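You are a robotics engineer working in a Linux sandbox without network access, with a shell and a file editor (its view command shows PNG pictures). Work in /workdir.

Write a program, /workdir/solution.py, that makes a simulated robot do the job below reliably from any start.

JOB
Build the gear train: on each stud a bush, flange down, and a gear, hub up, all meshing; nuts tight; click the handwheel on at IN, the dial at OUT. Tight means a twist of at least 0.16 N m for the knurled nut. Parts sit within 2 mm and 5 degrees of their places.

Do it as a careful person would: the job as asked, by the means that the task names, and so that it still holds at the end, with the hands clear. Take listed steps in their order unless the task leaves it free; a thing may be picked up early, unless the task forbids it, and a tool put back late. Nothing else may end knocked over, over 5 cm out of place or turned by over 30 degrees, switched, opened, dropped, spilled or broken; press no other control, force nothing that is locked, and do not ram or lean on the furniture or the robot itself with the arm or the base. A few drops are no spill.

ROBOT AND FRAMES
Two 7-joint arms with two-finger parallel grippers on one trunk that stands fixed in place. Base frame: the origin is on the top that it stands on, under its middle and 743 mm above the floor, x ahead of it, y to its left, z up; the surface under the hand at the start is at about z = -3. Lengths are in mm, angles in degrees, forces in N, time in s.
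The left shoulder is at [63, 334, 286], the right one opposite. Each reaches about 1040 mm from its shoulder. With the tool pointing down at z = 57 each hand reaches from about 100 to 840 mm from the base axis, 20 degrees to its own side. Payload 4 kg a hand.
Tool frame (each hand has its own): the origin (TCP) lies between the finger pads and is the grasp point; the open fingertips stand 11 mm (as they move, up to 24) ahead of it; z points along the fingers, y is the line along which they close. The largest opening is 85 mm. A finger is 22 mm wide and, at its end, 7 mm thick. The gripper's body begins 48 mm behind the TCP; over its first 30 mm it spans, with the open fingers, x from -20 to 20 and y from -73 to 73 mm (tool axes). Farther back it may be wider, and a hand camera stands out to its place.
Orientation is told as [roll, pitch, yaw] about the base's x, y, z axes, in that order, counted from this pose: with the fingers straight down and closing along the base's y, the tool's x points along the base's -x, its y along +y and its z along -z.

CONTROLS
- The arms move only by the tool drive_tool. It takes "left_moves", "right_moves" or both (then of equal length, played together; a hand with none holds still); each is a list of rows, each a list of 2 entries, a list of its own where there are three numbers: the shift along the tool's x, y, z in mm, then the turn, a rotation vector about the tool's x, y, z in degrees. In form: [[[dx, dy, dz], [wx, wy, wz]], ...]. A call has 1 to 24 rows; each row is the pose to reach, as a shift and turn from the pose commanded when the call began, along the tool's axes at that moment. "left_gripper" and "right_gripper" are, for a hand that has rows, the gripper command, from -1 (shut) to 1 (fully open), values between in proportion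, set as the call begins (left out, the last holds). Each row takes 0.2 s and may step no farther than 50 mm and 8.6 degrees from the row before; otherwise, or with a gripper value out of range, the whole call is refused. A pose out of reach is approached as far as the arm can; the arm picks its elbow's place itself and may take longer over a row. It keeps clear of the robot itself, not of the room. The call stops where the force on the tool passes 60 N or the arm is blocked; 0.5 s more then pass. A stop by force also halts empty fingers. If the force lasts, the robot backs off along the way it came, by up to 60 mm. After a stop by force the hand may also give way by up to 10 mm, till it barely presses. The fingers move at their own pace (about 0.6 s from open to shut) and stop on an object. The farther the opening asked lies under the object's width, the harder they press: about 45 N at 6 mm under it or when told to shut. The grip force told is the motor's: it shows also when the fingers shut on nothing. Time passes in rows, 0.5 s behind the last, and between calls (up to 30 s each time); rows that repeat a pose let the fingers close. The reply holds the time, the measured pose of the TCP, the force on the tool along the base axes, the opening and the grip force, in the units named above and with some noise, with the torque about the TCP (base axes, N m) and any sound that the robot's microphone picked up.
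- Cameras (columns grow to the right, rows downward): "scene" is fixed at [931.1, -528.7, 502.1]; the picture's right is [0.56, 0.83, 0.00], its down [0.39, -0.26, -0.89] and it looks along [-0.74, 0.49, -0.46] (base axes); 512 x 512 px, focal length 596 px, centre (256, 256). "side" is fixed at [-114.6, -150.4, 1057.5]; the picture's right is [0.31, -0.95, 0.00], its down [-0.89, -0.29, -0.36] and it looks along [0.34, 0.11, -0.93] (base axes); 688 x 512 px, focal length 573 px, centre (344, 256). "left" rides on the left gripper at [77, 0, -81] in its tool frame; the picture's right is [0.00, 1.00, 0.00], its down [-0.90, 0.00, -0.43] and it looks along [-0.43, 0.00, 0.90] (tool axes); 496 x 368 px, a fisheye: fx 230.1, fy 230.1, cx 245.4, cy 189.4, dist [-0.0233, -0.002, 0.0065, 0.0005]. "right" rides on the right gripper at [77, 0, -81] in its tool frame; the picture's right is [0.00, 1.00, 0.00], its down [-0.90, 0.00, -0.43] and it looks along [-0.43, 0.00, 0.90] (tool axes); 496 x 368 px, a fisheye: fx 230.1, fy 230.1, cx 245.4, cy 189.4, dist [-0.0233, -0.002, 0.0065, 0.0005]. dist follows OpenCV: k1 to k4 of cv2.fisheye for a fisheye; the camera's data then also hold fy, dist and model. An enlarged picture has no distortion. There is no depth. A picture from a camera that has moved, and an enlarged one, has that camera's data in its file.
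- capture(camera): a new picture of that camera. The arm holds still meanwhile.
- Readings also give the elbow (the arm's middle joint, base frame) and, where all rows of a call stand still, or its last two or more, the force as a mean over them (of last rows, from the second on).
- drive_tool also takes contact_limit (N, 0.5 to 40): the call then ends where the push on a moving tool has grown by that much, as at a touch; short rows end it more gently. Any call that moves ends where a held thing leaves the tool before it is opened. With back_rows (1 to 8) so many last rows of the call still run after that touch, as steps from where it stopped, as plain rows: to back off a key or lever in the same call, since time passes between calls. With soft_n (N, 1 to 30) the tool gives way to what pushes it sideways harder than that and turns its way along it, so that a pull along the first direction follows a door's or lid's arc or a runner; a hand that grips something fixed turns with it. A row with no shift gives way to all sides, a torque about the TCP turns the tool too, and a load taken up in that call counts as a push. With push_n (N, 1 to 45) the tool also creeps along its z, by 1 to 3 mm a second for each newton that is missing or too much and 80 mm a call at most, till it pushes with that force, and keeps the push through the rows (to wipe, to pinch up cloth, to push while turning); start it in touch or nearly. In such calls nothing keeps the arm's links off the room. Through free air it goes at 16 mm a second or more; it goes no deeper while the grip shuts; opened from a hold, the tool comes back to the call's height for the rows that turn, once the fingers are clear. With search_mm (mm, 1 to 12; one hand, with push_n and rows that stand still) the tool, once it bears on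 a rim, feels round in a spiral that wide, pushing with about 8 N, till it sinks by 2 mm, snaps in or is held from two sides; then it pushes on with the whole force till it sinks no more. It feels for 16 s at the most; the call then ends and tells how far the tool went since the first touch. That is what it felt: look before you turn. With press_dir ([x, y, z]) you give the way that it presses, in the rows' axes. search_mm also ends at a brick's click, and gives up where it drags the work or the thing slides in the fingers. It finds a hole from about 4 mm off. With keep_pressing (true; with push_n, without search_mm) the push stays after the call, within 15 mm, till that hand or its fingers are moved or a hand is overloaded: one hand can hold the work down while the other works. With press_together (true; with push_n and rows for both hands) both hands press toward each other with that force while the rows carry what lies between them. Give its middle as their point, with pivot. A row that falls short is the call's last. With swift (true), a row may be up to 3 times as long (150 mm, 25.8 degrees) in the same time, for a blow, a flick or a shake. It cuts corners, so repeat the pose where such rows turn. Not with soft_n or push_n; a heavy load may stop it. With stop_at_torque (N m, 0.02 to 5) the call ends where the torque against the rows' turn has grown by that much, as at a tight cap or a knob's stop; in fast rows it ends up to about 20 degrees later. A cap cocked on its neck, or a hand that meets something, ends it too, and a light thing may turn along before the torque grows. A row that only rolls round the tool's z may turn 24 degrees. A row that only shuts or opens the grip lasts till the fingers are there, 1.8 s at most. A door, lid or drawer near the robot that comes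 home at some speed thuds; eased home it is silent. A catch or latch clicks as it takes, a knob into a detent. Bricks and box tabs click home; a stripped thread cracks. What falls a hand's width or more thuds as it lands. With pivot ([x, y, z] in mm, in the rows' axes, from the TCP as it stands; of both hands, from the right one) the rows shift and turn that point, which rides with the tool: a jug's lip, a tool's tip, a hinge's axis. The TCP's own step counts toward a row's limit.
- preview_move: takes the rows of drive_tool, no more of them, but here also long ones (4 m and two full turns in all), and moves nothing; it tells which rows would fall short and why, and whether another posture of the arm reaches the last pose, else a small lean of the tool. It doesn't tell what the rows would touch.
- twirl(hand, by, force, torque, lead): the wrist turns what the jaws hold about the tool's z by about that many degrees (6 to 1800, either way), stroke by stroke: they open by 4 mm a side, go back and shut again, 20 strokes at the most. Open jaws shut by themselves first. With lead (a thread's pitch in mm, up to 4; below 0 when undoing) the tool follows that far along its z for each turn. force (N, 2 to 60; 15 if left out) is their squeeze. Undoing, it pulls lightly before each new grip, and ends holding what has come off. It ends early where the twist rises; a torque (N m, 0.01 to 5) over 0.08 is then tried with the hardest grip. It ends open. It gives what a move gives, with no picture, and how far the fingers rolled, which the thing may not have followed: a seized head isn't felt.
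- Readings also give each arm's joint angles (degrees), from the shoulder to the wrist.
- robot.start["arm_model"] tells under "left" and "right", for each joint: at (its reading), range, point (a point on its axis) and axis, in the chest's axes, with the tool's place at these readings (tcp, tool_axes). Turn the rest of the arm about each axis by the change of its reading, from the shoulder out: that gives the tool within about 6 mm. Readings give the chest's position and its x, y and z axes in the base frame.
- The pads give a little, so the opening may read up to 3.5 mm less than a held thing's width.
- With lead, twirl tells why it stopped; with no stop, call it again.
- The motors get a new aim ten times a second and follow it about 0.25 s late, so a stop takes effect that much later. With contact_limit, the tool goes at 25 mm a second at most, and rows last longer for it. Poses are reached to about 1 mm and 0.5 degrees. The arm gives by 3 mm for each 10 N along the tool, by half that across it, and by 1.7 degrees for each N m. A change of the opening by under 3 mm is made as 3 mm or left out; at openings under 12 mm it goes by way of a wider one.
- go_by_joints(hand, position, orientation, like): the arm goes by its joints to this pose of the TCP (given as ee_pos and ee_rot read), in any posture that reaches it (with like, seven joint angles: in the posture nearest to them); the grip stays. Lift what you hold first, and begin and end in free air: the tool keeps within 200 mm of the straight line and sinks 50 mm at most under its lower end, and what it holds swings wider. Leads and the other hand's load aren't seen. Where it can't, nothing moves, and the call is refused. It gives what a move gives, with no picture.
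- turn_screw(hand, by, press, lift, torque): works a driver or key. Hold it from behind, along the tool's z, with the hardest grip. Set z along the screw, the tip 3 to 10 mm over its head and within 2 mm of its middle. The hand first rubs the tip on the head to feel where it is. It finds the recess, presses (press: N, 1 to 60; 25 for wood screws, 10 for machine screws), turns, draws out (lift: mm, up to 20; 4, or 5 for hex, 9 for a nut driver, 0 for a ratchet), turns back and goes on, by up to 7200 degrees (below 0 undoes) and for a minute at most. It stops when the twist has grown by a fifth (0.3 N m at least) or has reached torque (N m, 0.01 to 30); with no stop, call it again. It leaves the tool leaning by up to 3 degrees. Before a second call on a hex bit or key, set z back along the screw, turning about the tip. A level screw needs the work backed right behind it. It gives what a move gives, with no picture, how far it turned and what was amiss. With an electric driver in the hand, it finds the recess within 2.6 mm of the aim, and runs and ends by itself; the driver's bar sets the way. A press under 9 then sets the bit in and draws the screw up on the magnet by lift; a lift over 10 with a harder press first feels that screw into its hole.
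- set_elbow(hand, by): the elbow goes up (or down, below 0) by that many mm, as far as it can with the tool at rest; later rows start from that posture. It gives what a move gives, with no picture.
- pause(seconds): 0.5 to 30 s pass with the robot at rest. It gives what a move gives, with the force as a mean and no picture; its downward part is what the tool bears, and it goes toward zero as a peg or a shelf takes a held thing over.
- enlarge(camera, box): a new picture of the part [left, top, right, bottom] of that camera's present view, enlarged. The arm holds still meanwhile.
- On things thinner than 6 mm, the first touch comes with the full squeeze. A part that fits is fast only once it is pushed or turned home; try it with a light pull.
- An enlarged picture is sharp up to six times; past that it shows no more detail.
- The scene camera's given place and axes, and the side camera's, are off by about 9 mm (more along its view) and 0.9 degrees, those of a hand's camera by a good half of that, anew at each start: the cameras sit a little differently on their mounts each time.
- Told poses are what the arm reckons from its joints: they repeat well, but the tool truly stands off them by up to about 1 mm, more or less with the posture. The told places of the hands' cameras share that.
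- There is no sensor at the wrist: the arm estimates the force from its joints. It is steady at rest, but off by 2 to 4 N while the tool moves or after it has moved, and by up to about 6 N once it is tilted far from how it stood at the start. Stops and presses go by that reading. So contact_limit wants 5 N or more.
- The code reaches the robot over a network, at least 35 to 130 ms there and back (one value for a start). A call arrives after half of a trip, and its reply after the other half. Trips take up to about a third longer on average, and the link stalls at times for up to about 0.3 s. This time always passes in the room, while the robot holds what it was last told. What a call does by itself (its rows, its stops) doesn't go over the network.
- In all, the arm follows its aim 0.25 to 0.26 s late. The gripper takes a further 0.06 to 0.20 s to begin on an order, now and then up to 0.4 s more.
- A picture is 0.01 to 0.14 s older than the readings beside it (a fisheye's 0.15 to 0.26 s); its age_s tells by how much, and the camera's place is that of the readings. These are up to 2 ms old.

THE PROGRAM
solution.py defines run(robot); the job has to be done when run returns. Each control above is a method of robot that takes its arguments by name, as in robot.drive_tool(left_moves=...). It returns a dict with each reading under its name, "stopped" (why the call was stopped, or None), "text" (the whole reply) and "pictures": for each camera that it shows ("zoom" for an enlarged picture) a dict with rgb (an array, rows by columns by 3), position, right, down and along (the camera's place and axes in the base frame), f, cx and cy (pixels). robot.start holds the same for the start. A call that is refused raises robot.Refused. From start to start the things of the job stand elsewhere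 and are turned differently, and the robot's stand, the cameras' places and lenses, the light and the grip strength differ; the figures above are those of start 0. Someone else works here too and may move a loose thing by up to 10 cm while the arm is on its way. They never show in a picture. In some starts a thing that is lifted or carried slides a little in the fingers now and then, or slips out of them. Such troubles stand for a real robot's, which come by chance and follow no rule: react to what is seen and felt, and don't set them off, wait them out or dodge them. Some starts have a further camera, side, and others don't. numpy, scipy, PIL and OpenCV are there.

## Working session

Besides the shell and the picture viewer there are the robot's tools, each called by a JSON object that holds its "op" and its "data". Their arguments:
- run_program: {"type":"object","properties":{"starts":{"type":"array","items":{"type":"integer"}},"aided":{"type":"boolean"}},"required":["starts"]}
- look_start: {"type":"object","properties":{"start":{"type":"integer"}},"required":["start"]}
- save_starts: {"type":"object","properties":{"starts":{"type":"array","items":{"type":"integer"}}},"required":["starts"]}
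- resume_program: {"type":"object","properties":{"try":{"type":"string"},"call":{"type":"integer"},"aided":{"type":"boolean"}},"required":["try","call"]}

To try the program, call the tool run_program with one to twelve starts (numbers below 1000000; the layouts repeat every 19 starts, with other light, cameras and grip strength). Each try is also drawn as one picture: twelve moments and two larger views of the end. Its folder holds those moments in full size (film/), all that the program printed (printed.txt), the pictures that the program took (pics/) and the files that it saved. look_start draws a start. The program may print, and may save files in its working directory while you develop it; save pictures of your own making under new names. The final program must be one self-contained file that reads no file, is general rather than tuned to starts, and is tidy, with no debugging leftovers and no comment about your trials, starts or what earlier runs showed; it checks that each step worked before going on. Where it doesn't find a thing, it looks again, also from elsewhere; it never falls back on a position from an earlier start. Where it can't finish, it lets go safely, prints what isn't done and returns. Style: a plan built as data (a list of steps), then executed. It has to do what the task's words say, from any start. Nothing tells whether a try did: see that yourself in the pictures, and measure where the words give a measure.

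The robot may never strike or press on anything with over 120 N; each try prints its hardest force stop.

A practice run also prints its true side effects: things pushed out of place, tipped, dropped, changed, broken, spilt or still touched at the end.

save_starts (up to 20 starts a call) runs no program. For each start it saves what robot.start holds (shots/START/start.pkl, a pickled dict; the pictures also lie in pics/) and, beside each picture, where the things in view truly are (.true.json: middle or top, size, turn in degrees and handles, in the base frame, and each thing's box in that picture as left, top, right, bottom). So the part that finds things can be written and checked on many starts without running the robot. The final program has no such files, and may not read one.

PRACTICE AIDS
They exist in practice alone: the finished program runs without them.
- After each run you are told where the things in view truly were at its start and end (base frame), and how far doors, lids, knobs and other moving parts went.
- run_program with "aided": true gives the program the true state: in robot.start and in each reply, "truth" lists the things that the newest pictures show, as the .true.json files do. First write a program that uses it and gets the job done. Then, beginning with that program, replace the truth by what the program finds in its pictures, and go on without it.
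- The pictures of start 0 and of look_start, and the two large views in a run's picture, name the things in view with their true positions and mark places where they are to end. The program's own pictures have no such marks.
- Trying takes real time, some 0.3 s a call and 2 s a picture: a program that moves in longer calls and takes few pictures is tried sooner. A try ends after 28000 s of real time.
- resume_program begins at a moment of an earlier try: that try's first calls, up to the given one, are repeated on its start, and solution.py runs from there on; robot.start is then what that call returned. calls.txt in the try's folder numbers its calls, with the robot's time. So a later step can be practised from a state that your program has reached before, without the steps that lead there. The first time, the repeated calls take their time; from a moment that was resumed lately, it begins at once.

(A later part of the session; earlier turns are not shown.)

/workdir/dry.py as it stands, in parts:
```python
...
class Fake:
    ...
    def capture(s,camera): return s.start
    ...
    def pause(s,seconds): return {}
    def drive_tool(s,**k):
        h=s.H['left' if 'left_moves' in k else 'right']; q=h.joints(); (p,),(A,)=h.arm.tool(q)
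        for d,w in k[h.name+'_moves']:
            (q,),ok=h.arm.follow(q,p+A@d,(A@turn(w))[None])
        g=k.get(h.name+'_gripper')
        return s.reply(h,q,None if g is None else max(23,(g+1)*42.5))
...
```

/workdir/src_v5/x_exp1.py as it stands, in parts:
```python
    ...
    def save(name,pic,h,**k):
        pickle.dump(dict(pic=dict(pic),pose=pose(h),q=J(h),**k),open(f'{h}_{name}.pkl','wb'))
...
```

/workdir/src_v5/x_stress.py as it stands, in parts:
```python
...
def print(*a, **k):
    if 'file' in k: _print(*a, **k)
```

```bash
cd /workdir && ls && cat exp_nut.py && cmp solution.py final_v1.py; grep -n "NUT_TORQUE" -r src/*.py
```

```text
base0.py
boards.pkl
build.sh
d0.txt
d1.txt
d2.txt
devlib.py
dry.py
e1.py
e2.py
e3.py
ed.py
exp_head.py
exp_nut.py
final_v1.py
lg.sh
lib_t.py
mkfinal.py
mont.py
mount4.npy
o1.txt
o2.txt
pics
res.py
runs
shots
show_truth.py
sol_keep.py
solution.py
src
src_v1
src_v2
src_v3
src_v4
src_v5
start0
t1.py
t10.py
t11.py
t12.py
t13.py
t14.py
t15.py
t2.py
t3.py
t4.py
t5.py
t6.py
t7.py
t8.py
t9.py
t_along.py
t_bench.py
t_board.py
t_cal.py
t_cand.py
t_dry.py
t_gear.py
t_phase.py
t_prof.py
t_reach.py
t_round.py
t_show.py
v
v15.py
import numpy as np
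def run(robot):
    s=robot.start; h=min(('left','right'),key=lambda h:s[h+'_ee_pos'][2]); L=open('log.txt','w')
    def yaw():
        o=robot.capture(camera=h); p=np.array(s[h+'_ee_pos'])
        return [t['yaw'] for t in o['truth'] if 'nut' in t['name'] and np.linalg.norm(p-t['centre'])<45]
    T=lambda t:robot.pause(seconds=t)[h+'_wrist_torque'][2]
    for t in (.5,2,6): print(t,[T(t) for _ in range(8)],file=L)
    print(yaw(),file=L)
    o=robot.drive_tool(**{h+'_moves':[[[0,0,0],[0,0,0]]],h+'_gripper':-1}); print(o[h+'_grasp_force'],o[h+'_width'],T(4),yaw(),file=L)
    for k in range(16):
        o=robot.drive_tool(**{h+'_moves':[[[0,0,0],[0,0,1]]]}); t=[T(2) for _ in range(4)]
        print(k+1,round(np.mean(t),3),t,o[h+'_ee_rot'][2],yaw(),o.get('heard'),file=L)
        if np.mean(t)>.9: break
    robot.drive_tool(**{h+'_moves':[[[0,0,0],[0,0,0]]],h+'_gripper':-.1}); print([T(2) for _ in range(4)],yaw(),file=L); L.close()
src/a2_parts.py:64:THREAD_PITCH, NUT_TORQUE = 1.25, 0.25
src/i_work.py:356:    while len(borne) < 20 and min(borne[-2:]) < NUT_TORQUE + 0.05:
src/i_work.py:361:    return sorted(borne)[-2] > NUT_TORQUE - 0.05
src/i_work.py:371:        reply = hand.act("twirl", hand=hand.name, by=1800, torque=NUT_TORQUE, lead=THREAD_PITCH)
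```

```bash
cd /workdir && cat src/i_work.py
```

```text
# ---------------------------------------------------------------- taking and putting down

def lifted(cell, places, hanging=45):
    """The places, raised till what hangs so far under them is where the arms travel."""
    return places + np.c_[(cell.middle[2] + cell.CRUISE + 20 + hanging - places[:, 2]).clip(0)] * UP


def stances(axis, leans):
    """For a load with this axis in the tool, put down at these leans: the upward direction in the
    tool, and the drawback. Tilted by up to 75 degrees, the load falls on its foot or its side."""
    ups = tool_axes(0, leans)[:, 2]
    tilts = np.degrees(np.arccos(np.clip(ups @ axis, -1, 1)))
    return ups, np.interp(tilts, [0, 20, 60, 75, 90, 180], [0, 0.5, 1.5, 3, 6, 5]) + np.abs(leans) / 500


def standing_grips(part):
    """Width, fingertip places, tool axes and drawbacks of the grips on an upright part."""
    yaws, leans = combinations(np.arange(0, 360, 15),
                               [0, 15, -15, 30, -30, 45, 60] if part.stud is None else [0])
    axes = tool_axes(yaws, leans)
    edge = -np.clip(0.3 * leans, -6, 6)
    height = part.shape.grip_height + (11 - np.abs(edge)) * np.abs(axes[:, 2, 0])
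    tips = part.foot + height[:, None] * part.axis - edge[:, None] * axes[:, :, 0]
    return part.shape.width, tips, axes, (leans != 0) + np.abs(leans) / 125


def tumbled_grips(part):
    """The same for a part on its side or on its head: the best grips let it be stood up."""
    yaws, leans = combinations(bearing(part.axis) + np.arange(0, 360, 12),
                               [-30, -15, 0, 15, 30, 45, 55, 60, 65])
    axes = tool_axes(yaws, leans)
    axes = axes[np.abs(part.axis @ axes)[:, 1] < 0.42]
    slender = part.shape is BUSH and part.axis[2] > -0.7
    radius, low, high = (BUSH.width / 2, BUSH.height / 2, BUSH.height) if slender else max(part.shape.tiers)
    tips = part.foot + part.axis * (low + high) / 2 + 8 * axes[:, :, 2]
    tips[:, 2] = np.maximum(tips[:, 2], part.bottom() + 2 + 11 * np.abs(axes[:, 2, 0]))
    drawbacks = [stances(axis, np.arange(-45, 61, 5))[1].min() + 4 * abs(axis[1])
                 for axis in part.axis @ axes]
    return 2 * radius, tips, axes, drawbacks + np.abs(axes[:, 2, 0]) / 2


def rough_grips(part):
    """The same for grips by the ends or with the edge of the pads, to carry a part into the open."""
    yaws, leans, edges, depths = combinations(bearing(part.axis) + np.arange(0, 360, 15),
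                                              [-25, 0, 25, 50], [-8, -4, 0, 4, 8], [6, 1, -3.5])
    axes = tool_axes(yaws, leans)
    tips = part.middle() + depths[:, None] * axes[:, :, 2] + edges[:, None] * axes[:, :, 0]
    tips[:, 2] = np.maximum(tips[:, 2], part.bottom() + 2 + 11 * np.abs(axes[:, 2, 0]))
    along = np.abs(part.axis @ axes)[:, 1]
    width = max(2 * part.shape.radius, part.shape.height)
    askew = along * np.sqrt(1.001 - along ** 2)
    return width, tips, axes, np.abs(leans) / 50 + (edges / 7) ** 2 + ((6 - depths) / 7) ** 2 + 4 * askew


def grips(cell, part, hands, kind):
    """Ways to a part: from free air, by way of a look, to a grip of this kind."""
    width, tips, axes, drawbacks = kind(part)
    places = tips[:, None] - (fingertip(width) + np.c_[[120, 55, 25, 0]]) * axes[:, None, :, 2]
    places[:, 0] = lifted(cell, places[:, 0])
    things = cell.things_near(part.foot, [other for other in cell.parts if apart(other.foot, part.foot) < 6])
    for stud, foot in zip(STUDS, cell.hands[0].studs):
        things += Part(stud, foot).solids() if 6 < apart(foot, part.foot) < 200 else []
    ways = []
    for hand, play in itertools.product(cell.hands, (20, 7)):
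        if play == 20 or not any(way.hand is hand for way in ways):
            costs = 250 / (1 + cell.attempt) * (drawbacks + (hand not in hands) + (play < 20))
            costs += cell.whim(len(costs))
            ways += cell.ways(hand, places, axes, costs, min(width + play, 85), things)
    return ways


def approach(cell, part, hands):
    """Travels to a part or, if that is hemmed in, to a loose one beside it; returns part and way."""
    beside = [other for other in cell.parts if other.stud is None and part.stud is None
              and 0 < apart(other.foot, part.foot) < other.shape.radius + part.shape.radius + 45]
    for each in [part] + sorted(beside, key=lambda other: apart(other.foot, part.foot)):
        proper = standing_grips if each.upright() else tumbled_grips
        for kind in (proper, rough_grips) if each.stud is None else (proper,):
            ways = grips(cell, each, hands, kind)
            if ways:
                return each, cell.enter(ways, f"the {each.shape.name}")
    raise cell.lose(part, "leaves no room for the fingers")


def sight(cell, hand, part):
    """Looks at a part again and tells how far it is from where it was thought to be."""
    shape = seen = part.shape
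    view = hand.close_up(part.foot + 0.6 * shape.height * part.axis, shape.radius + 22)
    if part.stud is not None:
        foot, score = match_along(view, shape, hand.studs[part.stud], UP, shape.home - 3, 42)
        note("on stud", shape.name, foot - hand.studs[part.stud], score, true_at(foot)); keep("done", view, foot=foot, name=shape.name, stud=hand.studs[part.stud])
    elif part.upright():
        seen, foot, score, _ = recognise(view, part.foot, 14)
    else:
        foot, score = best_foot(view, shape.all_round(), level_grid(part.foot, 10, 0.5), part.axis, 0.6)
        keep("tumbled", view, foot=part.foot, axis=part.axis, name=shape.name); note("tumbled sight", foot - part.foot, score)
    if score < (0.36 if part.upright() else 0.25) or seen is not shape:
        raise cell.lose(part, "is not where it was")
    shift, part.foot, part.mark = foot - part.foot, foot, find_mark(view, shape, foot)
    return shift


def grasp(cell, part, hands):
    """Grips a part; if that can be, with one of these hands and from straight above."""
    part, way = approach(cell, part, hands)
    shape, hand = part.shape, way.hand
    note("take", shape.name, hand.name, part.foot, "lean", np.degrees(np.arcsin(way.axes[0, 2, 0])), way.cost)
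    hand.glide(way.places[1], way.axes[1], opening=max(way.opening, shape.width + 20))
    hand.way_out = [way.places[0]]
    places = way.places + sight(cell, hand, part)
    hand.way_out.insert(0, places[1])
    hand.glide(places[1], opening=way.opening)
    hand.glide(places[3], step=5, contact_limit=10)
    if np.linalg.norm(hand.aim[0] - places[3]) > 3:
        hand.withdraw()
        spot_parts(cell, hand)
        raise cell.lose(part, "was not reached, for the fingers met something")
    hand.grip(0)
    good = abs(hand.width() + 1 - shape.width) < 3.5 if part.upright() else hand.width() > THINNEST
    if good and part.upright() and part.stud is None:
        view = hand.close_up(part.foot + 14 * part.axis, shape.width / 2 + 16)
        foot, score = match(view, shape, part.foot, 5, part.axis)
        part.foot, good = refine(view, shape, foot, part.axis)[0], score > 0.3
        keep("grip", view, foot=part.foot, pose=hand.pose(), name=shape.name); note("grip score", score)
    note("gripped", hand.width(), (part.foot - hand.pose()[0]) @ hand.pose()[1], "true", true_load(hand))
    if not good:
        hand.grip(way.opening)
        raise cell.lose(part, "is not between the fingers")
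    cell.parts.remove(part)
    hand.hold(part)
    return hand


def lift_clear(cell, hand):
    """Lifts the held part. A leaning hand first rises gently, as far as there is room above it."""
    place, axes = hand.aim
    if axes[2, 2] > -0.99 or not hand.held().upright():
        places = place + np.c_[5:55:5] * UP
        q, good = hand.arm.follow(np.tile(hand.joints(), (len(places), 1)), places, axes)
        rise = 5 * np.cumprod(good & (cell.gaps(hand, q, things=[]) > 2)).sum() * UP
        hand.way_out[0] = hand.way_out[0] + rise
        for aim in (place + rise, hand.way_out[0]):
            hand.glide(aim, step=5, contact_limit=25)
    hand.withdraw()


def well_held(hand):
    """Measures how far the held part has slid, and tells whether the grip is still good."""
    part = hand.held()
    shape = part.shape
    view = hand.close_up(part.foot + 12 * part.axis, shape.width / 2 + 18)
    before = hand.held().foot
    part.foot, score = match_along(view, shape, before, part.axis, -12, 4)
    note("held", hand.width(), "slid", (before - part.foot) @ hand.pose()[1], score, "true", true_load(hand)); keep("load", view, foot=before, axis=part.axis, pose=hand.pose(), name=shape.name)
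    if score < 0.3:
        return False
    hand.load.foot = hand.load.foot + hand.load.axis * (part.axis @ (part.foot - before))
    return fingertip(shape.width) - hand.load.foot[2] + shape.drums[0][2] > 6


def deliveries(cell, hand, load, feet, costs=0.0):
    """Ways to stand a load upright, with its foot at one of these places."""
    index, yaws = combinations(np.arange(len(feet)), np.arange(0.0, 360, 15))
    axes = turn(yaws[:, None] * UP) @ righting(POINTING_DOWN @ load.axis) @ POINTING_DOWN
    places = (feet[index] - axes @ load.foot)[:, None] + np.c_[[60, 30, 0]] * UP
    places[:, 0] = lifted(cell, places[:, 0], (load.shape.radius - axes[:, 2] @ load.middle()).clip(45))
    things = cell.things_near(feet, [part for part in cell.parts if apart(part.foot, feet).min() < 6])
    costs = np.broadcast_to(costs, len(feet))[index] + cell.whim(len(yaws))
    return cell.ways(hand, places, axes, costs, load.shape.width + 12, things)


def free_spots(cell, shape):
    """Spots on the bench with room for a part, that both hands reach well; and their costs."""
    spots = level_grid(np.r_[400, 0, cell.middle[2]], 280, 20).reshape(-1, 3)
    room = np.min([solid.distance(spots + 5 * UP) for solid in cell.things_near(spots) + cell.clutter], 0)
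    room = np.minimum(room, (BENCH_HALF - 40 - np.abs(cell.on_bench(spots)[:, :2])).min(1))
    costs = (np.max([np.abs(apart(spots, hand.arm.shoulder) - 500) for hand in cell.hands], 0)
             + 8 * (shape.radius + 65 - room).clip(0) + 5 * (220 - apart(spots, UP)).clip(0))
    best = np.argsort(costs + cell.whim(len(costs)))[:12]
    return spots[best], costs[best]


def put_aside(cell, hand):
    """Puts the held part on a free spot, as upright as can be."""
    load, opening = hand.load, hand.width() + 20
    shape, (spots, costs) = load.shape, free_spots(cell, load.shape)
    ups, drawbacks = stances(load.axis, np.arange(-55, 71, 5))
    ways = []
    for drawback, up in sorted(zip(250 * drawbacks, ups), key=itemgetter(0)):
        if len(ways) < 100:
            stand = Part(shape, load.foot - up * shape.depth(up @ load.axis), up)
            ways += deliveries(cell, hand, stand, spots, costs + drawback)
    way = cell.enter(ways, f"put the {shape.name} down")
    hand.way_out = [way.places[0]]
    hand.glide(way.places[2] + 55 * UP, way.axes[2])
    hand.glide(way.places[2] - 2 * UP, step=2.5, contact_limit=7)
    part = hand.held()
    note("put aside", np.degrees(np.arccos(min(part.axis[2], 1))), part.foot, part.bottom() - cell.middle[2], true_load(hand))
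    if part.bottom() > cell.middle[2] + 14:
        cell.clutter.append(Solid(part.foot, (50, 50, 50), 50))
        raise Trouble(f"something is in the way under the {shape.name}")
    hand.load = None
    hand.grip(opening)
    if part.axis[2] > 0.94:
        cell.parts.append(Part(shape, np.r_[part.foot[:2], cell.middle[2]]))
    else:
        cell.lost = part
    hand.way_out.insert(0, hand.aim[0] - 45 * hand.aim[1][:, 2])
    hand.withdraw()


def empty_hands(cell):
    for hand in cell.hands:
        if hand.load:
            put_aside(cell, hand)


def loose_part(cell, shape):
    """The loose part of this shape to take next; it is looked for if need be."""
    def known():
        return [part for part in cell.parts if part.shape is shape and part.stud is None]

    if cell.lost:
        hunt(cell, cell.lost, 150)
        cell.lost = None
    if not known():
        survey(cell, 350)
    if not known():
        cell.parts = [part for part in cell.parts if part.stud is not None]
        survey(cell)
    if not known():
        hunt(cell, Part(shape, cell.middle), 600)
    if not known():
        raise Hopeless(f"no {shape.name} is to be seen")
    return min(known(), key=lambda part: (part.upright(), apart(part.foot, cell.middle)))


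def fetch(cell, shape, stud):
    """Brings a part of this shape over a stud, held from straight above; returns the hand."""
    def to_stud(hand, load):
        return deliveries(cell, hand, load, hand.studs[[stud]] + shape.home * UP)

    model = Part(shape, (fingertip(shape.width) + shape.grip_height) * UP, -UP)
    able = [hand for hand in cell.hands if to_stud(hand, model)]
    for _ in range(6):
        empty_hands(cell)
        hand = grasp(cell, loose_part(cell, shape), able)
        lift_clear(cell, hand)
        straight = hand.load.axis[2] < -0.99 and abs(hand.load.foot[0]) < 3
        if straight and hand in able and hand.load.shape is shape:
            hand.way_out = [cell.enter(to_stud(hand, hand.load), f"stud {stud + 1}").places[0]]
            lower(hand, stud, STUDS[stud].height + 14)
            if well_held(hand):
                return hand
            hand.withdraw()
    raise Trouble(f"no good grip on the {shape.name}")


# ---------------------------------------------------------------- fitting

def lower(hand, stud, level, offset=0.0, **manner):
    """Moves the held part, upright, to a level on a stud's axis."""
    axes = righting(hand.aim[1] @ hand.load.axis) @ hand.aim[1]
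    hand.glide(hand.studs[stud] + offset + level * UP - axes @ hand.load.foot, axes, **manner)
    note("lower", level, (hand.held().foot - hand.studs[stud]) @ axes * [1, 1, -1], hand.reading("contact_force") @ axes) if "contact_limit" in manner else None


def let_go(cell, hand, stud):
    """Opens the fingers and notes that the part is on its stud."""
    part, hand.load = replace(hand.held(), axis=UP, stud=stud), None
    cell.parts.append(part)
    hand.grip(part.shape.width + 12)
    return part


def line_up_teeth(cell, hand, stud):
    """Turns the held gear so that its teeth stand over the gaps of the gear before it."""
    before, gear = cell.fitted(cell.train[stud - 1], stud - 1), hand.held()
    line = bearing(hand.studs[stud] - hand.studs[stud - 1])
    phase = sum(part.shape.teeth * (bearing(part.mark) - line) for part in (before, gear))
    twist(hand, (180 - phase % 360) / gear.shape.teeth)


def start_on(cell, shape, stud):
    """Fetches a part and feels it over the rim that it has to pass; returns the hand."""
    hand, offset = fetch(cell, shape, stud), 0.0
    if shape.teeth and stud:
        line_up_teeth(cell, hand, stud)
    lower(hand, stud, STUDS[stud].height + 5, step=4)
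    for reach in (2.5, 4, None):
        lower(hand, stud, shape.home - 2, offset, step=1.5, contact_limit=14 if shape.teeth else 10)
        if hand.level() < shape.caught:
            return hand
        if reach:
            hand.glide(hand.aim[0], push_n=14, search_mm=reach)
            offset = (hand.held().foot - hand.studs[stud]) * [0.6, 0.6, 0]
    raise Trouble(f"the {shape.name} does not go over stud {stud + 1}")


def press(hand, travel, force=52):
    """Pushes down, harder and harder, till something snaps, the force is borne or the tool has
    gone so far. Tells whether it snapped. The push stays."""
    floor = hand.pose()[0][2] - travel
    for _ in range(30):
        lacking = force - np.linalg.norm(hand.reading("contact_force"))
        _D.setdefault("press", []).append(f"{hand.pose()[0][2] - floor - travel:.1f}:{force - lacking:.0f}")
        if lacking < 3 or hand.pose()[0][2] < floor:
            break
        reply = hand.glide(hand.aim[0] - min(0.3 * lacking, 4) * UP, step=2.1)
        if any(sound in str(reply.get("heard")) for sound in ("snap", "click")):
            note("press", *_D.pop("press"), "SNAP", hand.load and hand.level(), true_load(hand))
            return True
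    note("press", *_D.pop("press"), hand.load and hand.level(), true_load(hand))
    return False


def ease_off(hand, lift=0.0):
    hand.glide(np.r_[hand.aim[0][:2], hand.pose()[0][2] + lift])


def twist(hand, angle):
    """Turns the tool about the upright, anticlockwise as seen from above."""
    hand.glide(hand.aim[0], turn(angle * UP) @ hand.aim[1])


def seat_bush(cell, hand, stud):
    """Pushes the bush till its flange lies on the plate."""
    if hand.level() > BUSH.home + 1.2:
        press(hand, hand.level() - BUSH.home + 6, 30)
    return hand.level() < BUSH.home + 3


def mesh_gear(cell, hand, stud):
    """Pushes the gear home on its bush. Wringing eases the fit, and teeth that meet are lifted
    and turned past each other."""
    shape = hand.load.shape
    for force in (36, 40, 44, 48, 48, 50, 52, 52):
        press(hand, hand.level() - shape.home + 6, force)
        stuck_at = hand.level()
        for angle in (4, -8, 4):
            twist(hand, angle)
        note("wrung", stuck_at, hand.level(), true_load(hand))
        if hand.level() > stuck_at - 0.5:
            if hand.level() < shape.home + 1:
                return True
            ease_off(hand, 3)
            twist(hand, 140 / shape.teeth)
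    return False


def proves_tight(hand):
    """Twists the nut on with the hardest grip, and tells whether it bears more than enough."""
    hand.settle()
    idle, borne = hand.reading("wrist_torque")[2], [0, 0]
    hand.grip(0)
    while len(borne) < 20 and min(borne[-2:]) < NUT_TORQUE + 0.05:
        twist(hand, -0.35)
        borne.append(hand.reading("wrist_torque")[2] - idle)
    note("proof", idle, np.array(borne[2:]), true_load(hand))
    hand.grip(NUT.width + 12)
    return sorted(borne)[-2] > NUT_TORQUE - 0.05


def tighten_nut(cell, hand, stud):
    """Spins the nut down its thread till the twist rises to the torque."""
    nut, seat = let_go(cell, hand, stud), hand.studs[stud, 2] + NUT.home
    nut.foot[:2] = hand.studs[stud, :2]
    over = (fingertip(NUT.width) + NUT.grip_height) * UP
    hand.glide(nut.foot + over, step=2)
    for _ in range(5):
        reply = hand.act("twirl", hand=hand.name, by=1800, torque=NUT_TORQUE, lead=THREAD_PITCH)
        nut.foot[2] = max(nut.foot[2] - THREAD_PITCH * reply.get("fingers rolled", 0) / 360, seat)
        note("twirl", hand.pose()[0] - nut.foot, nut.foot[2] - hand.studs[0, 2], hand.joints()[6], true_load(hand))
        hand.glide(nut.foot + over, righting(-hand.aim[1][:, 2]) @ hand.aim[1])
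        if reply["stopped"]:
            break
    return proves_tight(hand)


def click_on(cell, hand, stud):
    """Pushes a wheel till it clicks; if the grip gives first, the shut fingers press on its face."""
    if press(hand, 5):
        return True
    ease_off(hand)
    wheel = let_go(cell, hand, stud)
    over = hand.studs[stud] - 2 * wheel.mark + (wheel.shape.home + WHEEL_FACE + fingertip(0)) * UP
    angle = (bearing(wheel.mark) - bearing(hand.aim[1][:, 0]) + 90) % 180 - 90 if wheel.mark.any() else 0
    hand.glide(over + 30 * UP)
    hand.glide(over + 30 * UP, turn(angle * UP) @ hand.aim[1], opening=0)
    hand.glide(over - 2 * UP, step=2, contact_limit=8)
    return press(hand, 5) or hand.pose()[0][2] < over[2] + 1.5


def fit(cell, shape, stud, drive_home):
    """Puts a part on its stud, or grips it there again, drives it home and looks at it."""
    shape = shape or cell.train[stud]
    part = cell.fitted(shape, stud)
    hand = grasp(cell, part, cell.hands) if part else start_on(cell, shape, stud)
    try:
        felt_home = drive_home(cell, hand, stud)
    finally:
        ease_off(hand)
        part = let_go(cell, hand, stud) if hand.load else cell.fitted(shape, stud)
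    hand.glide(hand.aim[0] + 40 * UP)
    hand.grip(shape.width + 30)
    sight(cell, hand, part)
    hand.withdraw()
    if not felt_home or part.foot[2] > hand.studs[stud, 2] + shape.home + 4.5:
        raise Trouble(f"the {shape.name} is not home yet")
```

```bash
cd /workdir && cat runs/034_start202/log.txt; ls runs/034_start202; sed -n 585,625p runs/033_start202/calls.txt | cut -c1-260; cat src/a2_parts.py | sed -n 1,110p
```

```text
0.5 [0.2, 0.2, 0.2, 0.21, 0.2, 0.21, 0.2, 0.2]
2 [0.2, 0.22, 0.2, 0.2, 0.21, 0.21, 0.2, 0.2]
6 [0.2, 0.21, 0.2, 0.21, 0.19, 0.19, 0.2, 0.21]
[98.0]
43.6 22.0 0.19 [98.0]
1 0.245 [0.23, 0.3, 0.26, 0.19] -7.6 [98.0] None
2 0.19 [0.29, 0.11, 0.22, 0.14] -8.5 [98.0] None
3 0.27 [0.16, 0.29, 0.3, 0.33] -9.5 [97.0] None
4 0.318 [0.22, 0.26, 0.4, 0.39] -10.4 [97.0] None
5 0.392 [0.5, 0.26, 0.48, 0.33] -11.4 [96.0] None
6 0.37 [0.46, 0.3, 0.37, 0.35] -12.3 [96.0] None
7 0.34 [0.33, 0.44, 0.3, 0.29] -13.3 [95.0] None
8 0.492 [0.44, 0.53, 0.5, 0.5] -14.2 [95.0] None
9 0.342 [0.34, 0.3, 0.38, 0.35] -15.5 [94.0] None
10 0.488 [0.43, 0.37, 0.54, 0.61] -16.3 [93.0] None
11 0.335 [0.3, 0.38, 0.33, 0.33] -17.4 [93.0] None
12 0.41 [0.43, 0.4, 0.27, 0.54] -18.2 [92.0] None
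13 0.34 [0.24, 0.33, 0.37, 0.42] -19.6 [92.0] None
14 0.365 [0.49, 0.34, 0.31, 0.32] -20.3 [92.0] None
15 0.188 [0.24, 0.23, 0.14, 0.14] -21.3 [91.0] None
16 0.28 [0.38, 0.34, 0.17, 0.23] -22.6 [91.0] None
[0.33, 0.33, 0.34, 0.34] [91.0]
calls.txt
film
film.png
log.txt
pics
printed.txt
solution.py
585 867.6 s enlarge
586 868.8 s drive_tool
587 871.5 s drive_tool
588 872.7 s drive_tool
589 873.4 s drive_tool
590 934.9 s twirl
591 935.7 s drive_tool
592 1005.8 s twirl
593 1006.6 s drive_tool
594 1044.3 s twirl
595 1045.1 s drive_tool
596 1046.2 s pause
597 1047.2 s drive_tool
598 1048.0 s drive_tool
599 1048.7 s drive_tool
600 1049.5 s drive_tool
601 1050.3 s drive_tool
602 1051.1 s drive_tool
603 1051.9 s drive_tool
604 1052.7 s drive_tool
605 1053.4 s drive_tool
606 1054.2 s drive_tool
607 1055.0 s drive_tool
608 1055.8 s drive_tool
609 1056.6 s drive_tool
610 1057.3 s drive_tool
611 1058.2 s drive_tool
612 1059.0 s drive_tool
613 1059.8 s drive_tool
614 1060.5 s drive_tool
615 1061.3 s drive_tool
616 1062.3 s drive_tool
617 1063.1 s drive_tool
618 1064.1 s drive_tool
619 1065.0 s drive_tool
620 1066.1 s pause
621 1066.2 s enlarge
622 1067.2 s drive_tool
623 1073.6 s go_by_joints
624 1073.7 s preview_move
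625 1074.9 s drive_tool
# ---------------------------------------------------------------- the kit

@dataclass(frozen=True)
class Shape:
    """A round part, measured along its axis from its foot. Levels are heights over the plate."""
    name: str
    height: float
    rings: tuple                # (radius, height) of the circular edges that show from above
    drums: tuple                # (radius, from, to) of its smooth cylinders; the first is the one to grip
    tiers: tuple = ()           # (radius, from, to) of all its cylinders, roughly
    bores: tuple = ()           # (radius, height) of the circles on its flat faces
    tints: tuple = ((-0.08, 0.14), (-0.06, 0.26))   # ranges of red over green and of green over blue
    grip_height: float = 0.0    # the fingertips stay this far above the foot
    caught: float = 0.0         # with its foot under this level, it has passed the rim it goes over
    home: float = 0.0           # the level of its foot in the finished train
    teeth: int = 0

    @property
    def width(self):
        return 2 * self.drums[0][0]

    @property
    def radius(self):
        return max(self.tiers + self.drums)[0]

    @property
    def middle(self):
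        return self.tiers[-1][2] / 2

    def depth(self, upness):
        """How far it reaches under its foot, given the upward part of its axis."""
        slant = np.sqrt(max(1 - upness ** 2, 0))
        return max(radius * slant - end * upness for radius, *ends in self.tiers for end in ends)

    def all_round(self):
        """A rougher model that holds from every side."""
        rims = tuple((radius, end) for radius, *ends in self.tiers for end in ends)
        return replace(self, rings=self.bores + rims, drums=self.tiers)


# With teeth of module 2, a gear's pitch radius equals their number. All have the same hub.
GEARS = [Shape(f"{name} gear", 21, rings=((7.45, 20.4), (12.1, 19.8), (11.2, 21)), drums=((12.1, 9, 19.8),),
               tiers=((teeth + 2, 0, 9), (12.1, 9, 21)),
               bores=((7.45, 0), (7.45, 21), (teeth - 2.8, 0), (teeth - 2.8, 9)),
               tints=((-0.03, 0.33), (0.25, 1)), grip_height=10.5, caught=22, home=2.8, teeth=teeth)
         for name, teeth in zip(("smallest", "small", "medium", "large", "largest"), range(16, 33, 4))]
BUSH = Shape("bush", 24.5, rings=((4.3, 24), (6.2, 24.5), (7, 23.2), (10.4, 2.8)),
             drums=((7, 3, 23.2), (10.4, 0, 2.8)), tiers=((10.4, 0, 2.8), (7, 2.8, 24.3)),
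             bores=((4.3, 0), (4.3, 24.3)), tints=((0.18, 0.6), (0.19, 0.65)),
             grip_height=8, caught=18, home=0)
NUT = Shape("nut", 16, rings=((4.4, 15.7), (11.1, 16), (11.5, 0.8)), drums=((11.5, 0.8, 15),),
            tiers=((9.6, 0, 3.3), (11.4, 3.3, 16)), bores=((4.4, 0), (4.4, 16)),
            grip_height=4, caught=34, home=24.5)
HANDWHEEL = Shape("handwheel", 43, rings=((24.9, 17.8), (23, 19.8), (24.9, 10.5)),
                  drums=((24.9, 10.5, 17.8), (15, 0, 10.5)), tiers=((15, 0, 10), (24.6, 10, 19.5)),
                  bores=((12.3, 0),), tints=((0.27, 0.7), (0, 0.3)), grip_height=5, caught=21.5, home=18.2)
DIAL = Shape("dial", 20, rings=((20.2, 20), (22, 18.6), (22, 8.5)), drums=((22, 8.5, 18.6), (15, 0, 8.5)),
             tiers=((15, 0, 8.5), (22, 8.5, 19.5)), bores=((12.3, 0), (20.2, 20)),
             grip_height=5, caught=21.5, home=18.2)
KIT = [BUSH] * 5 + GEARS + [NUT] * 3 + [HANDWHEEL, DIAL]
KNOB, KNOB_CIRCLE = Shape("knob", 43, rings=((2.5, 43), (5, 40)), drums=((5, 28, 40),)), 19
THINNEST = 9        # fingers that shut farther than this hold no part
WHEEL_FACE = 20     # height of the flat top of the handwheel and of the dial
THREAD_PITCH, NUT_TORQUE = 1.25, 0.25

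PLATE_HALF, PLINTH_HALF, PLATE_HEIGHT = np.array([130, 55]), np.array([144, 69]), 24.0
LABELS = [((-90, -43), (16, 10)), ((0, -47), (41, 6)), ((91, -43), (22, 10))]
PLAIN_STUD = Shape("stud", 24, rings=((2.9, 24), (4, 22.4)), drums=((4, 18, 22.4),))
THREADED_STUD = Shape("stud", 36.6, rings=((3.1, 36.6), (4, 34.9)), drums=((4, 28, 34.9),))
STUDS = [PLAIN_STUD] + [THREADED_STUD] * 3 + [PLAIN_STUD]    # from IN to OUT
BENCH_HALF = np.array([636, 395])
```

```bash
cd /workdir && cat src/j_plan.py; grep -h "proof" runs/023_*/log.txt | cut -c1-260 | head -30
```

```text
# ---------------------------------------------------------------- the plan

@dataclass
class Step:
    what: str
    action: callable
    arguments: tuple = ()
    attempts: int = 10


PLAN = [
    Step("find the board", find_board, attempts=4),
    Step("measure the studs with the left hand", measure_studs, (0,), attempts=4),
    Step("measure the studs with the right hand", measure_studs, (1,), attempts=4),
    Step("choose a gear for each stud", choose_gears, attempts=1),
    Step("look for the parts", survey),
    *(Step(f"bush on stud {stud + 1}", fit, (BUSH, stud, seat_bush)) for stud in range(5)),
    *(Step(f"gear in mesh on stud {stud + 1}", fit, (None, stud, mesh_gear)) for stud in range(5)),
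    *(Step(f"nut tight on stud {stud + 1}", fit, (NUT, stud, tighten_nut)) for stud in (1, 2, 3)),
    Step("handwheel clicked on at IN", fit, (HANDWHEEL, 0, click_on)),
    Step("dial clicked on at OUT", fit, (DIAL, 4, click_on)),
]
WIND_UP = Step("empty the hands", empty_hands, attempts=4)


def carry_out(cell, step):
    """Tries a step till it has worked or its attempts are used up."""
    for cell.attempt in range(step.attempts):
        try:
            for hand in cell.hands:
                hand.withdraw()
            checkpoint(cell, step)
            step.action(cell, *step.arguments)
            return True
        except (Trouble, cell.robot.Refused, ValueError, IndexError) as trouble:
            print(f"{step.what}: {trouble}")
            note("TROUBLE", step.what, trouble)
            if isinstance(trouble, Dropped):
                note("dropped at", trouble.part.foot, cell.on_bench(trouble.part.foot))
                cell.expect_below(trouble.part)
            if isinstance(trouble, Hopeless):
                break
    return False


def run(robot):
    cell = Cell(robot)
    left = list(itertools.dropwhile(lambda step: carry_out(cell, step), resumed(cell, PLAN)))
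    carry_out(cell, WIND_UP)
    print("Not done: " + "; ".join(step.what for step in left) if left else "The gear train is built.")
[774 1221s] proof -0.03 [0.05 0.2  0.11 0.29 0.21 0.22 0.18 0.25 0.27 0.07 0.27 0.19 0.2  0.26 0.24 0.09 0.25 0.26] []
[819 1452s] proof -0.1 [-0.13  0.3   0.29  0.33  0.34] []
[878 1699s] proof -0.17 [-0.09  0.11  0.24  0.19  0.23  0.05  0.27  0.2   0.25  0.26  0.24  0.42  0.25  0.38  0.38] []
[613 975s] proof 0.08 [0.23 0.26 0.3  0.34] []
[665 1208s] proof -0.08 [-0.12  0.14  0.05  0.18  0.38  0.06  0.11  0.31  0.17  0.2   0.12  0.25  0.08  0.14  0.4   0.37] []
[745 1488s] proof -0.05 [0.12 0.07 0.18 0.29 0.18 0.27 0.16 0.3  0.27 0.34 0.18 0.31 0.22 0.33 0.18 0.31 0.23 0.39] []
[634 930s] proof 0.04 [0.06 0.18 0.18 0.25 0.27 0.15 0.31 0.29 0.27 0.36 0.19 0.42 0.35] []
[688 1161s] proof 0.13 [ 0.07 -0.13  0.07  0.    0.17  0.19  0.21  0.13 -0.12  0.05  0.13  0.17  0.22  0.24  0.    0.07  0.17  0.13] []
[767 1427s] proof 0.07 [0.19 0.01 0.16 0.09 0.11 0.2  0.28 0.01 0.17 0.19 0.07 0.07 0.32 0.19 0.22 0.3  0.28 0.23] []
[933 1656s] proof 0.13 [ 0.1   0.24  0.16  0.22  0.28  0.2   0.17  0.21 -0.02  0.    0.02  0.32  0.15  0.24  0.32  0.13  0.33  0.31] []
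[976 1880s] proof 0.02 [0.18 0.08 0.36 0.29 0.23 0.36 0.31] []
[1024 2112s] proof -0.07 [0.24 0.24 0.27 0.19 0.06 0.27 0.33 0.25 0.24 0.36 0.31] []
[774 1328s] proof -0.02 [ 0.15  0.15  0.1   0.1  -0.03  0.21  0.1   0.22  0.18 -0.02  0.16  0.33  0.17  0.12  0.03  0.07  0.2   0.21] []
[829 1562s] proof -0.02 [0.04 0.14 0.06 0.2  0.14 0.08 0.32 0.23 0.07 0.21 0.27 0.33 0.19 0.19 0.35 0.04 0.24 0.1 ] []
[889 1806s] proof -0.07 [ 0.1   0.    0.05  0.21  0.29  0.3   0.11  0.34  0.    0.26  0.09  0.23 -0.02  0.21  0.05  0.17  0.22  0.2 ] []
[632 1024s] proof -0.09 [0.31 0.33] []
[907 1883s] proof 0.01 [0.15 0.26 0.28 0.17 0.29 0.32 0.13 0.26 0.27 0.09 0.38 0.14 0.28 0.32 0.1  0.37 0.37] []
[958 2111s] proof -0.02 [0.23 0.09 0.11 0.16 0.09 0.25 0.25 0.04 0.25 0.24 0.15 0.13 0.08 0.3  0.34] []
[733 1217s] proof 0.02 [-0.06  0.35  0.28  0.19  0.27  0.13  0.36  0.34] []
[787 1448s] proof 0.08 [-0.12  0.14  0.12  0.16 -0.03  0.25  0.11  0.12  0.13 -0.08 -0.04  0.16  0.19  0.14 -0.01  0.18  0.29  0.08] []
[849 1712s] proof 0.0 [0.03 0.24 0.12 0.29 0.27 0.19 0.3  0.1  0.13 0.29 0.17 0.21 0.09 0.11 0.09 0.2  0.31 0.22] []
[582 968s] proof -0.08 [0.23 0.09 0.16 0.26 0.05 0.26 0.21 0.25 0.14 0.07 0.21 0.04 0.07 0.21 0.12 0.2  0.2  0.23] []
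[662 1247s] proof -0.1 [0.22 0.1  0.1  0.14 0.27 0.27 0.29 0.11 0.31 0.15 0.19 0.14 0.26 0.25 0.25 0.28 0.35 0.29] []
[721 1485s] proof 0.11 [ 0.12  0.07 -0.02  0.22  0.04  0.12  0.07  0.14  0.25  0.21  0.1   0.19  0.18  0.14  0.29  0.25  0.06  0.16] []
[708 1135s] proof 0.02 [0.39 0.25 0.3  0.41] []
[751 1355s] proof 0.05 [0.29 0.25 0.17 0.38 0.18 0.31 0.31] []
[795 1576s] proof 0.01 [0.16 0.15 0.25 0.06 0.11 0.2  0.37 0.33] []
[544 820s] proof 0.0 [0.19 0.21 0.17 0.25 0.2  0.18 0.25 0.22 0.18 0.27 0.27 0.29 0.15 0.27 0.21 0.36 0.18 0.32] []
[588 1042s] proof -0.05 [0.07 0.27 0.17 0.11 0.23 0.14 0.33 0.36] []
[639 1268s] proof -0.08 [0.18 0.34 0.29 0.11 0.37 0.19 0.28 0.36 0.22 0.21 0.43 0.26 0.21 0.32 0.38] []
```

```bash
cd /workdir && cat > exp_nut2.py <<'EOF'
import numpy as np
def run(robot):
    s=robot.start; h=min(('left','right'),key=lambda h:s[h+'_ee_pos'][2]); L=open('log.txt','w')
    def yaw():
        o=robot.capture(camera=h); p=np.array(s[h+'_ee_pos'])
        return [(t['name'][:6],t['yaw']) for t in o['truth'] if np.linalg.norm((p-t['centre'])[:2])<15]
    def T(n):
        r=[robot.pause(seconds=.5) for _ in range(n)]
        return round(np.mean([o[h+'_wrist_torque'][2] for o in r]),3), r[-1][h+'_contact_force']
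    print(T(4),yaw(),s[h+'_joint angles'],file=L)
    o=robot.drive_tool(**{h+'_moves':[[[0,0,0],[0,0,0]]],h+'_gripper':-1}); print(o[h+'_grasp_force'],o[h+'_width'],T(8),file=L)
    for k in range(24):
        o=robot.drive_tool(**{h+'_moves':[[[0,0,0],[0,0,2]],[[0,0,0],[0,0,4]]]}); t=T(10)
        print(4*(k+1),o[h+'_wrist_torque'][2],t,o[h+'_ee_rot'][2],o[h+'_width'],yaw(),o.get('heard'),file=L,flush=True)
        if t[0]>1.2: break
    robot.drive_tool(**{h+'_moves':[[[0,0,0],[0,0,0]]],h+'_gripper':-.1}); print(T(4),yaw(),file=L)
    for tq in (.25,.35,.5):
        o=robot.twirl(hand=h,by=360,torque=tq,lead=1.25); print(tq,o['stopped'],o.get('fingers rolled'),o.get('heard'),yaw(),file=L,flush=True)
    print(o['text'],file=L)
    L.close()
EOF
cp exp_nut2.py solution.py
```

```text
(no output)
```

{"op": "resume_program", "data": {"try": "033_start202", "call": 595, "aided": true}}

```text
start 202: the program ran to its end; ended at 1463 s after 314 calls; force stops 0; side effects: none; picture: runs/035_start202/film.png
truly, at the start (base frame, mm): gear bush middle [44.0, 194.0, 7.0], turned -7.0 degrees; smallest train gear middle [430.0, -460.0, 5.0], turned 78.0 degrees; gear bush middle [120.0, 165.0, 7.0], turned -120.0 degrees; large train gear middle [452.0, -347.0, 5.0], turned 128.0 degrees; gear bush middle [227.0, 150.0, 7.0], turned -165.0 degrees; small train gear middle [103.0, 93.0, 5.0], turned -147.0 degrees; gear bush middle [555.0, -287.0, 7.0], turned -178.0 degrees; largest train gear middle [256.0, 270.0, 5.0], turned 116.0 degrees; gear bush middle [595.0, -85.0, 7.0], turned -147.0 degrees; medium train gear middle [415.0, -36.0, 5.0], turned 123.0 degrees; knurled nut middle [248.0, 67.0, 2.0], turned -66.0 degrees; knurled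 nut middle [92.0, -71.0, 2.0], turned 80.0 degrees; knurled nut middle [496.0, -256.0, 2.0], turned 103.0 degrees; handwheel middle [12.0, -167.0, 16.0], turned -33.0 degrees; dial middle [514.0, -98.0, 4.0], turned -140.0 degrees
truly, at the end (base frame, mm): gear bush middle [348.0, -199.0, 31.0], turned -67.0 degrees; smallest train gear middle [228.0, -65.0, 32.0], turned -173.0 degrees; gear bush middle [329.0, -145.0, 31.0], turned 167.0 degrees; large train gear middle [269.0, -82.0, 32.0], turned -160.0 degrees; gear bush middle [227.0, -65.0, 31.0], turned 155.0 degrees; small train gear middle [279.0, -130.0, 32.0], turned 97.0 degrees; largest train gear middle [329.0, -145.0, 32.0], turned 120.0 degrees; medium train gear middle [349.0, -199.0, 32.0], turned 106.0 degrees; knurled nut middle [268.0, -82.0, 51.0], turned -66.0 degrees; knurled nut middle [279.0, -130.0, 51.0], turned 88.0 degrees; knurled nut middle [496.0, -256.0, 2.0], turned 103.0 degrees; handwheel middle [12.0, -167.0, 16.0], turned -33.0 degrees; dial middle [514.0, -98.0, 4.0], turned -140.0 degrees
```

```bash
cd /workdir && cp final_v1.py solution.py; cat runs/035_start202/log.txt | cut -c1-330
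```

```text
(np.float64(0.202), [-0.9, 3.3, -0.1]) [('small ', 99.0), ('knurle', 98.0)] [41.2, 49.9, -40.7, 90.0, 37.7, 55.0, 92.7]
44.1 22.0 (np.float64(0.171), [0.8, 4.2, 1.3])
4 0.51 (np.float64(0.275), [-0.9, 1.4, -0.6]) -10.4 22.4 [('small ', 98.0), ('knurle', 97.0)] None
8 0.72 (np.float64(0.401), [-0.7, 2.3, 1.2]) -14.2 22.4 [('small ', 98.0), ('knurle', 95.0)] None
12 0.65 (np.float64(0.391), [-2.1, 0.6, 1.7]) -18.4 22.8 [('small ', 98.0), ('knurle', 95.0)] None
16 0.56 (np.float64(0.306), [-1.2, 1.9, 1.3]) -22.7 22.8 [('small ', 98.0), ('knurle', 95.0)] None
20 0.57 (np.float64(0.339), [-0.9, -0.6, -1.0]) -26.5 22.8 [('small ', 98.0), ('knurle', 94.0)] None
24 0.2 (np.float64(0.159), [-1.9, 2.2, -0.6]) -31.1 22.8 [('small ', 98.0), ('knurle', 95.0)] None
28 0.32 (np.float64(0.138), [-0.8, 2.9, -0.3]) -34.8 22.4 [('small ', 98.0), ('knurle', 96.0)] None
32 0.3 (np.float64(0.064), [-1.1, 0.8, 0.5]) -38.6 22.4 [('small ', 98.0), ('knurle', 96.0)] None
36 0.55 (np.float64(0.365), [-2.1, -1.4, -1.1]) -42.4 22.4 [('small ', 98.0), ('knurle', 95.0)] None
40 0.49 (np.float64(0.275), [-1.7, -0.2, 1.5]) -46.5 22.8 [('small ', 98.0), ('knurle', 94.0)] None
44 0.5 (np.float64(0.324), [-4.1, -1.0, 1.9]) -50.3 22.8 [('small ', 98.0), ('knurle', 94.0)] None
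48 0.4 (np.float64(0.212), [-1.9, -0.6, 0.2]) -54.5 22.8 [('small ', 98.0), ('knurle', 94.0)] None
52 0.52 (np.float64(0.321), [-1.1, -1.4, 1.5]) -58.7 22.8 [('small ', 98.0), ('knurle', 94.0)] None
56 0.35 (np.float64(0.075), [-1.7, -0.1, 1.3]) -62.8 22.8 [('small ', 98.0), ('knurle', 94.0)] None
60 0.36 (np.float64(0.277), [-2.0, 0.3, -0.4]) -67.0 22.4 [('small ', 98.0), ('knurle', 95.0)] None
64 0.45 (np.float64(0.244), [-3.6, -0.2, 1.0]) -70.7 22.0 [('small ', 98.0), ('knurle', 95.0)] None
68 0.39 (np.float64(0.316), [-3.5, 2.4, 1.4]) -74.3 22.4 [('small ', 98.0), ('knurle', 94.0)] None
72 0.68 (np.float64(0.555), [-4.4, 2.2, 0.5]) -78.7 22.8 [('small ', 98.0), ('knurle', 93.0)] None
76 0.56 (np.float64(0.335), [-3.7, 0.7, 1.4]) -82.3 22.8 [('small ', 98.0), ('knurle', 93.0)] None
80 0.36 (np.float64(0.254), [-6.1, 2.3, 0.4]) -86.8 22.8 [('small ', 98.0), ('knurle', 93.0)] None
84 0.48 (np.float64(0.324), [-3.0, 2.7, 1.5]) -90.7 22.8 [('small ', 98.0), ('knurle', 93.0)] None
88 0.4 (np.float64(0.255), [-4.4, 3.9, 1.4]) -94.7 22.8 [('small ', 98.0), ('knurle', 93.0)] None
92 0.38 (np.float64(0.228), [-3.8, 0.8, -0.7]) -99.0 22.4 [('small ', 98.0), ('knurle', 94.0)] None
96 0.35 (np.float64(0.245), [-5.7, 2.4, 0.0]) -102.4 22.4 [('small ', 98.0), ('knurle', 93.0)] None
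(np.float64(0.515), [-1.4, 2.2, -0.6]) [('small ', 98.0), ('knurle', 93.0)]
0.25 the twist at the wrist rose to the torque asked for 1.0 None [('small ', 98.0), ('knurle', 93.0)]
0.35 the twist at the wrist rose to the torque asked for 342.0 None [('small ', 97.0), ('knurle', 90.0)]
0.5 None 360.0 None [('small ', 97.0), ('knurle', 88.0)]
clock: 1463.1
left_ee_pos: [278.5, -129.1, 72.1]
left_ee_rot: [-0.6, 0.1, 72.0]
left_contact_force: [-1.4, 0.8, 1.6]
left_mean force: [-1.26, 0.78, 1.35]
left_wrist_torque: [-0.27, -0.27, 0.25]
left_width: 34.5
left_grasp_force: 0.0
left_joint angles: [51.6, 44.0, -21.4, 91.7, 20.5, 47.7, 26.6]
left_elbow: [244.9, 105.9, 590.1]
right_ee_pos: [292.8, -730.2, 224.5]
right_ee_rot: [-0.1, -0.1, 78.9]
right_contact_force: [-0.3, 1.7, 0.5]
right_mean force: [-0.31, 1.66, 0.45]
right_wrist_torque: [-0.08, 0.09, -0.09]
right_width: 53.2
right_grasp_force: 0.1
right_joint angles: [-58.5, 25.0, 2.2, 90.0, -1.2, 65.0, -40.1]
right_elbow: [148.0, -485.0, 667.0]
chest position: [0.1, -0.1, 285.8]
chest axes: [[1.0, 0.0, 0.0], [0.0, 1.0, 0.0], [0.0, 0.0, 1.0]]
fingers rolled: 360.0
strokes: 5
```

```bash
cd /workdir && cat > exp_nut3.py <<'EOF'
import numpy as np, pickle
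def run(robot):
    s=robot.start; h=min(('left','right'),key=lambda h:s[h+'_ee_pos'][2]); R=[]
    p=np.array(s[h+'_ee_pos'])
    def yaw(o):
        y=[t['yaw'] for t in o.get('truth',[]) if 'nut' in t['name'] and np.linalg.norm((p-t['centre'])[:2])<15]
        return y[0] if y else np.nan
    o=robot.drive_tool(**{h+'_moves':[[[0,0,0],[0,0,0]]],h+'_gripper':-1})
    for rep in range(3):
        for d,n in ((-2,32 if rep==0 else 36),(2,36)):
            for k in range(n):
                o=robot.drive_tool(**{h+'_moves':[[[0,0,0],[0,0,d]]]})
                R.append((rep,d,o[h+'_ee_rot'][2],yaw(o),o[h+'_wrist_torque'][2]))
    robot.drive_tool(**{h+'_moves':[[[0,0,0],[0,0,0]]],h+'_gripper':-.1})
    for d,n in ((-2,36),(2,36)):
        for k in range(n):
            o=robot.drive_tool(**{h+'_moves':[[[0,0,0],[0,0,d]]]})
            R.append((9,d,o[h+'_ee_rot'][2],yaw(o),o[h+'_wrist_torque'][2]))
    np.save('R.npy',np.array(R))
EOF
cp exp_nut3.py solution.py
```

```text
(no output)
```

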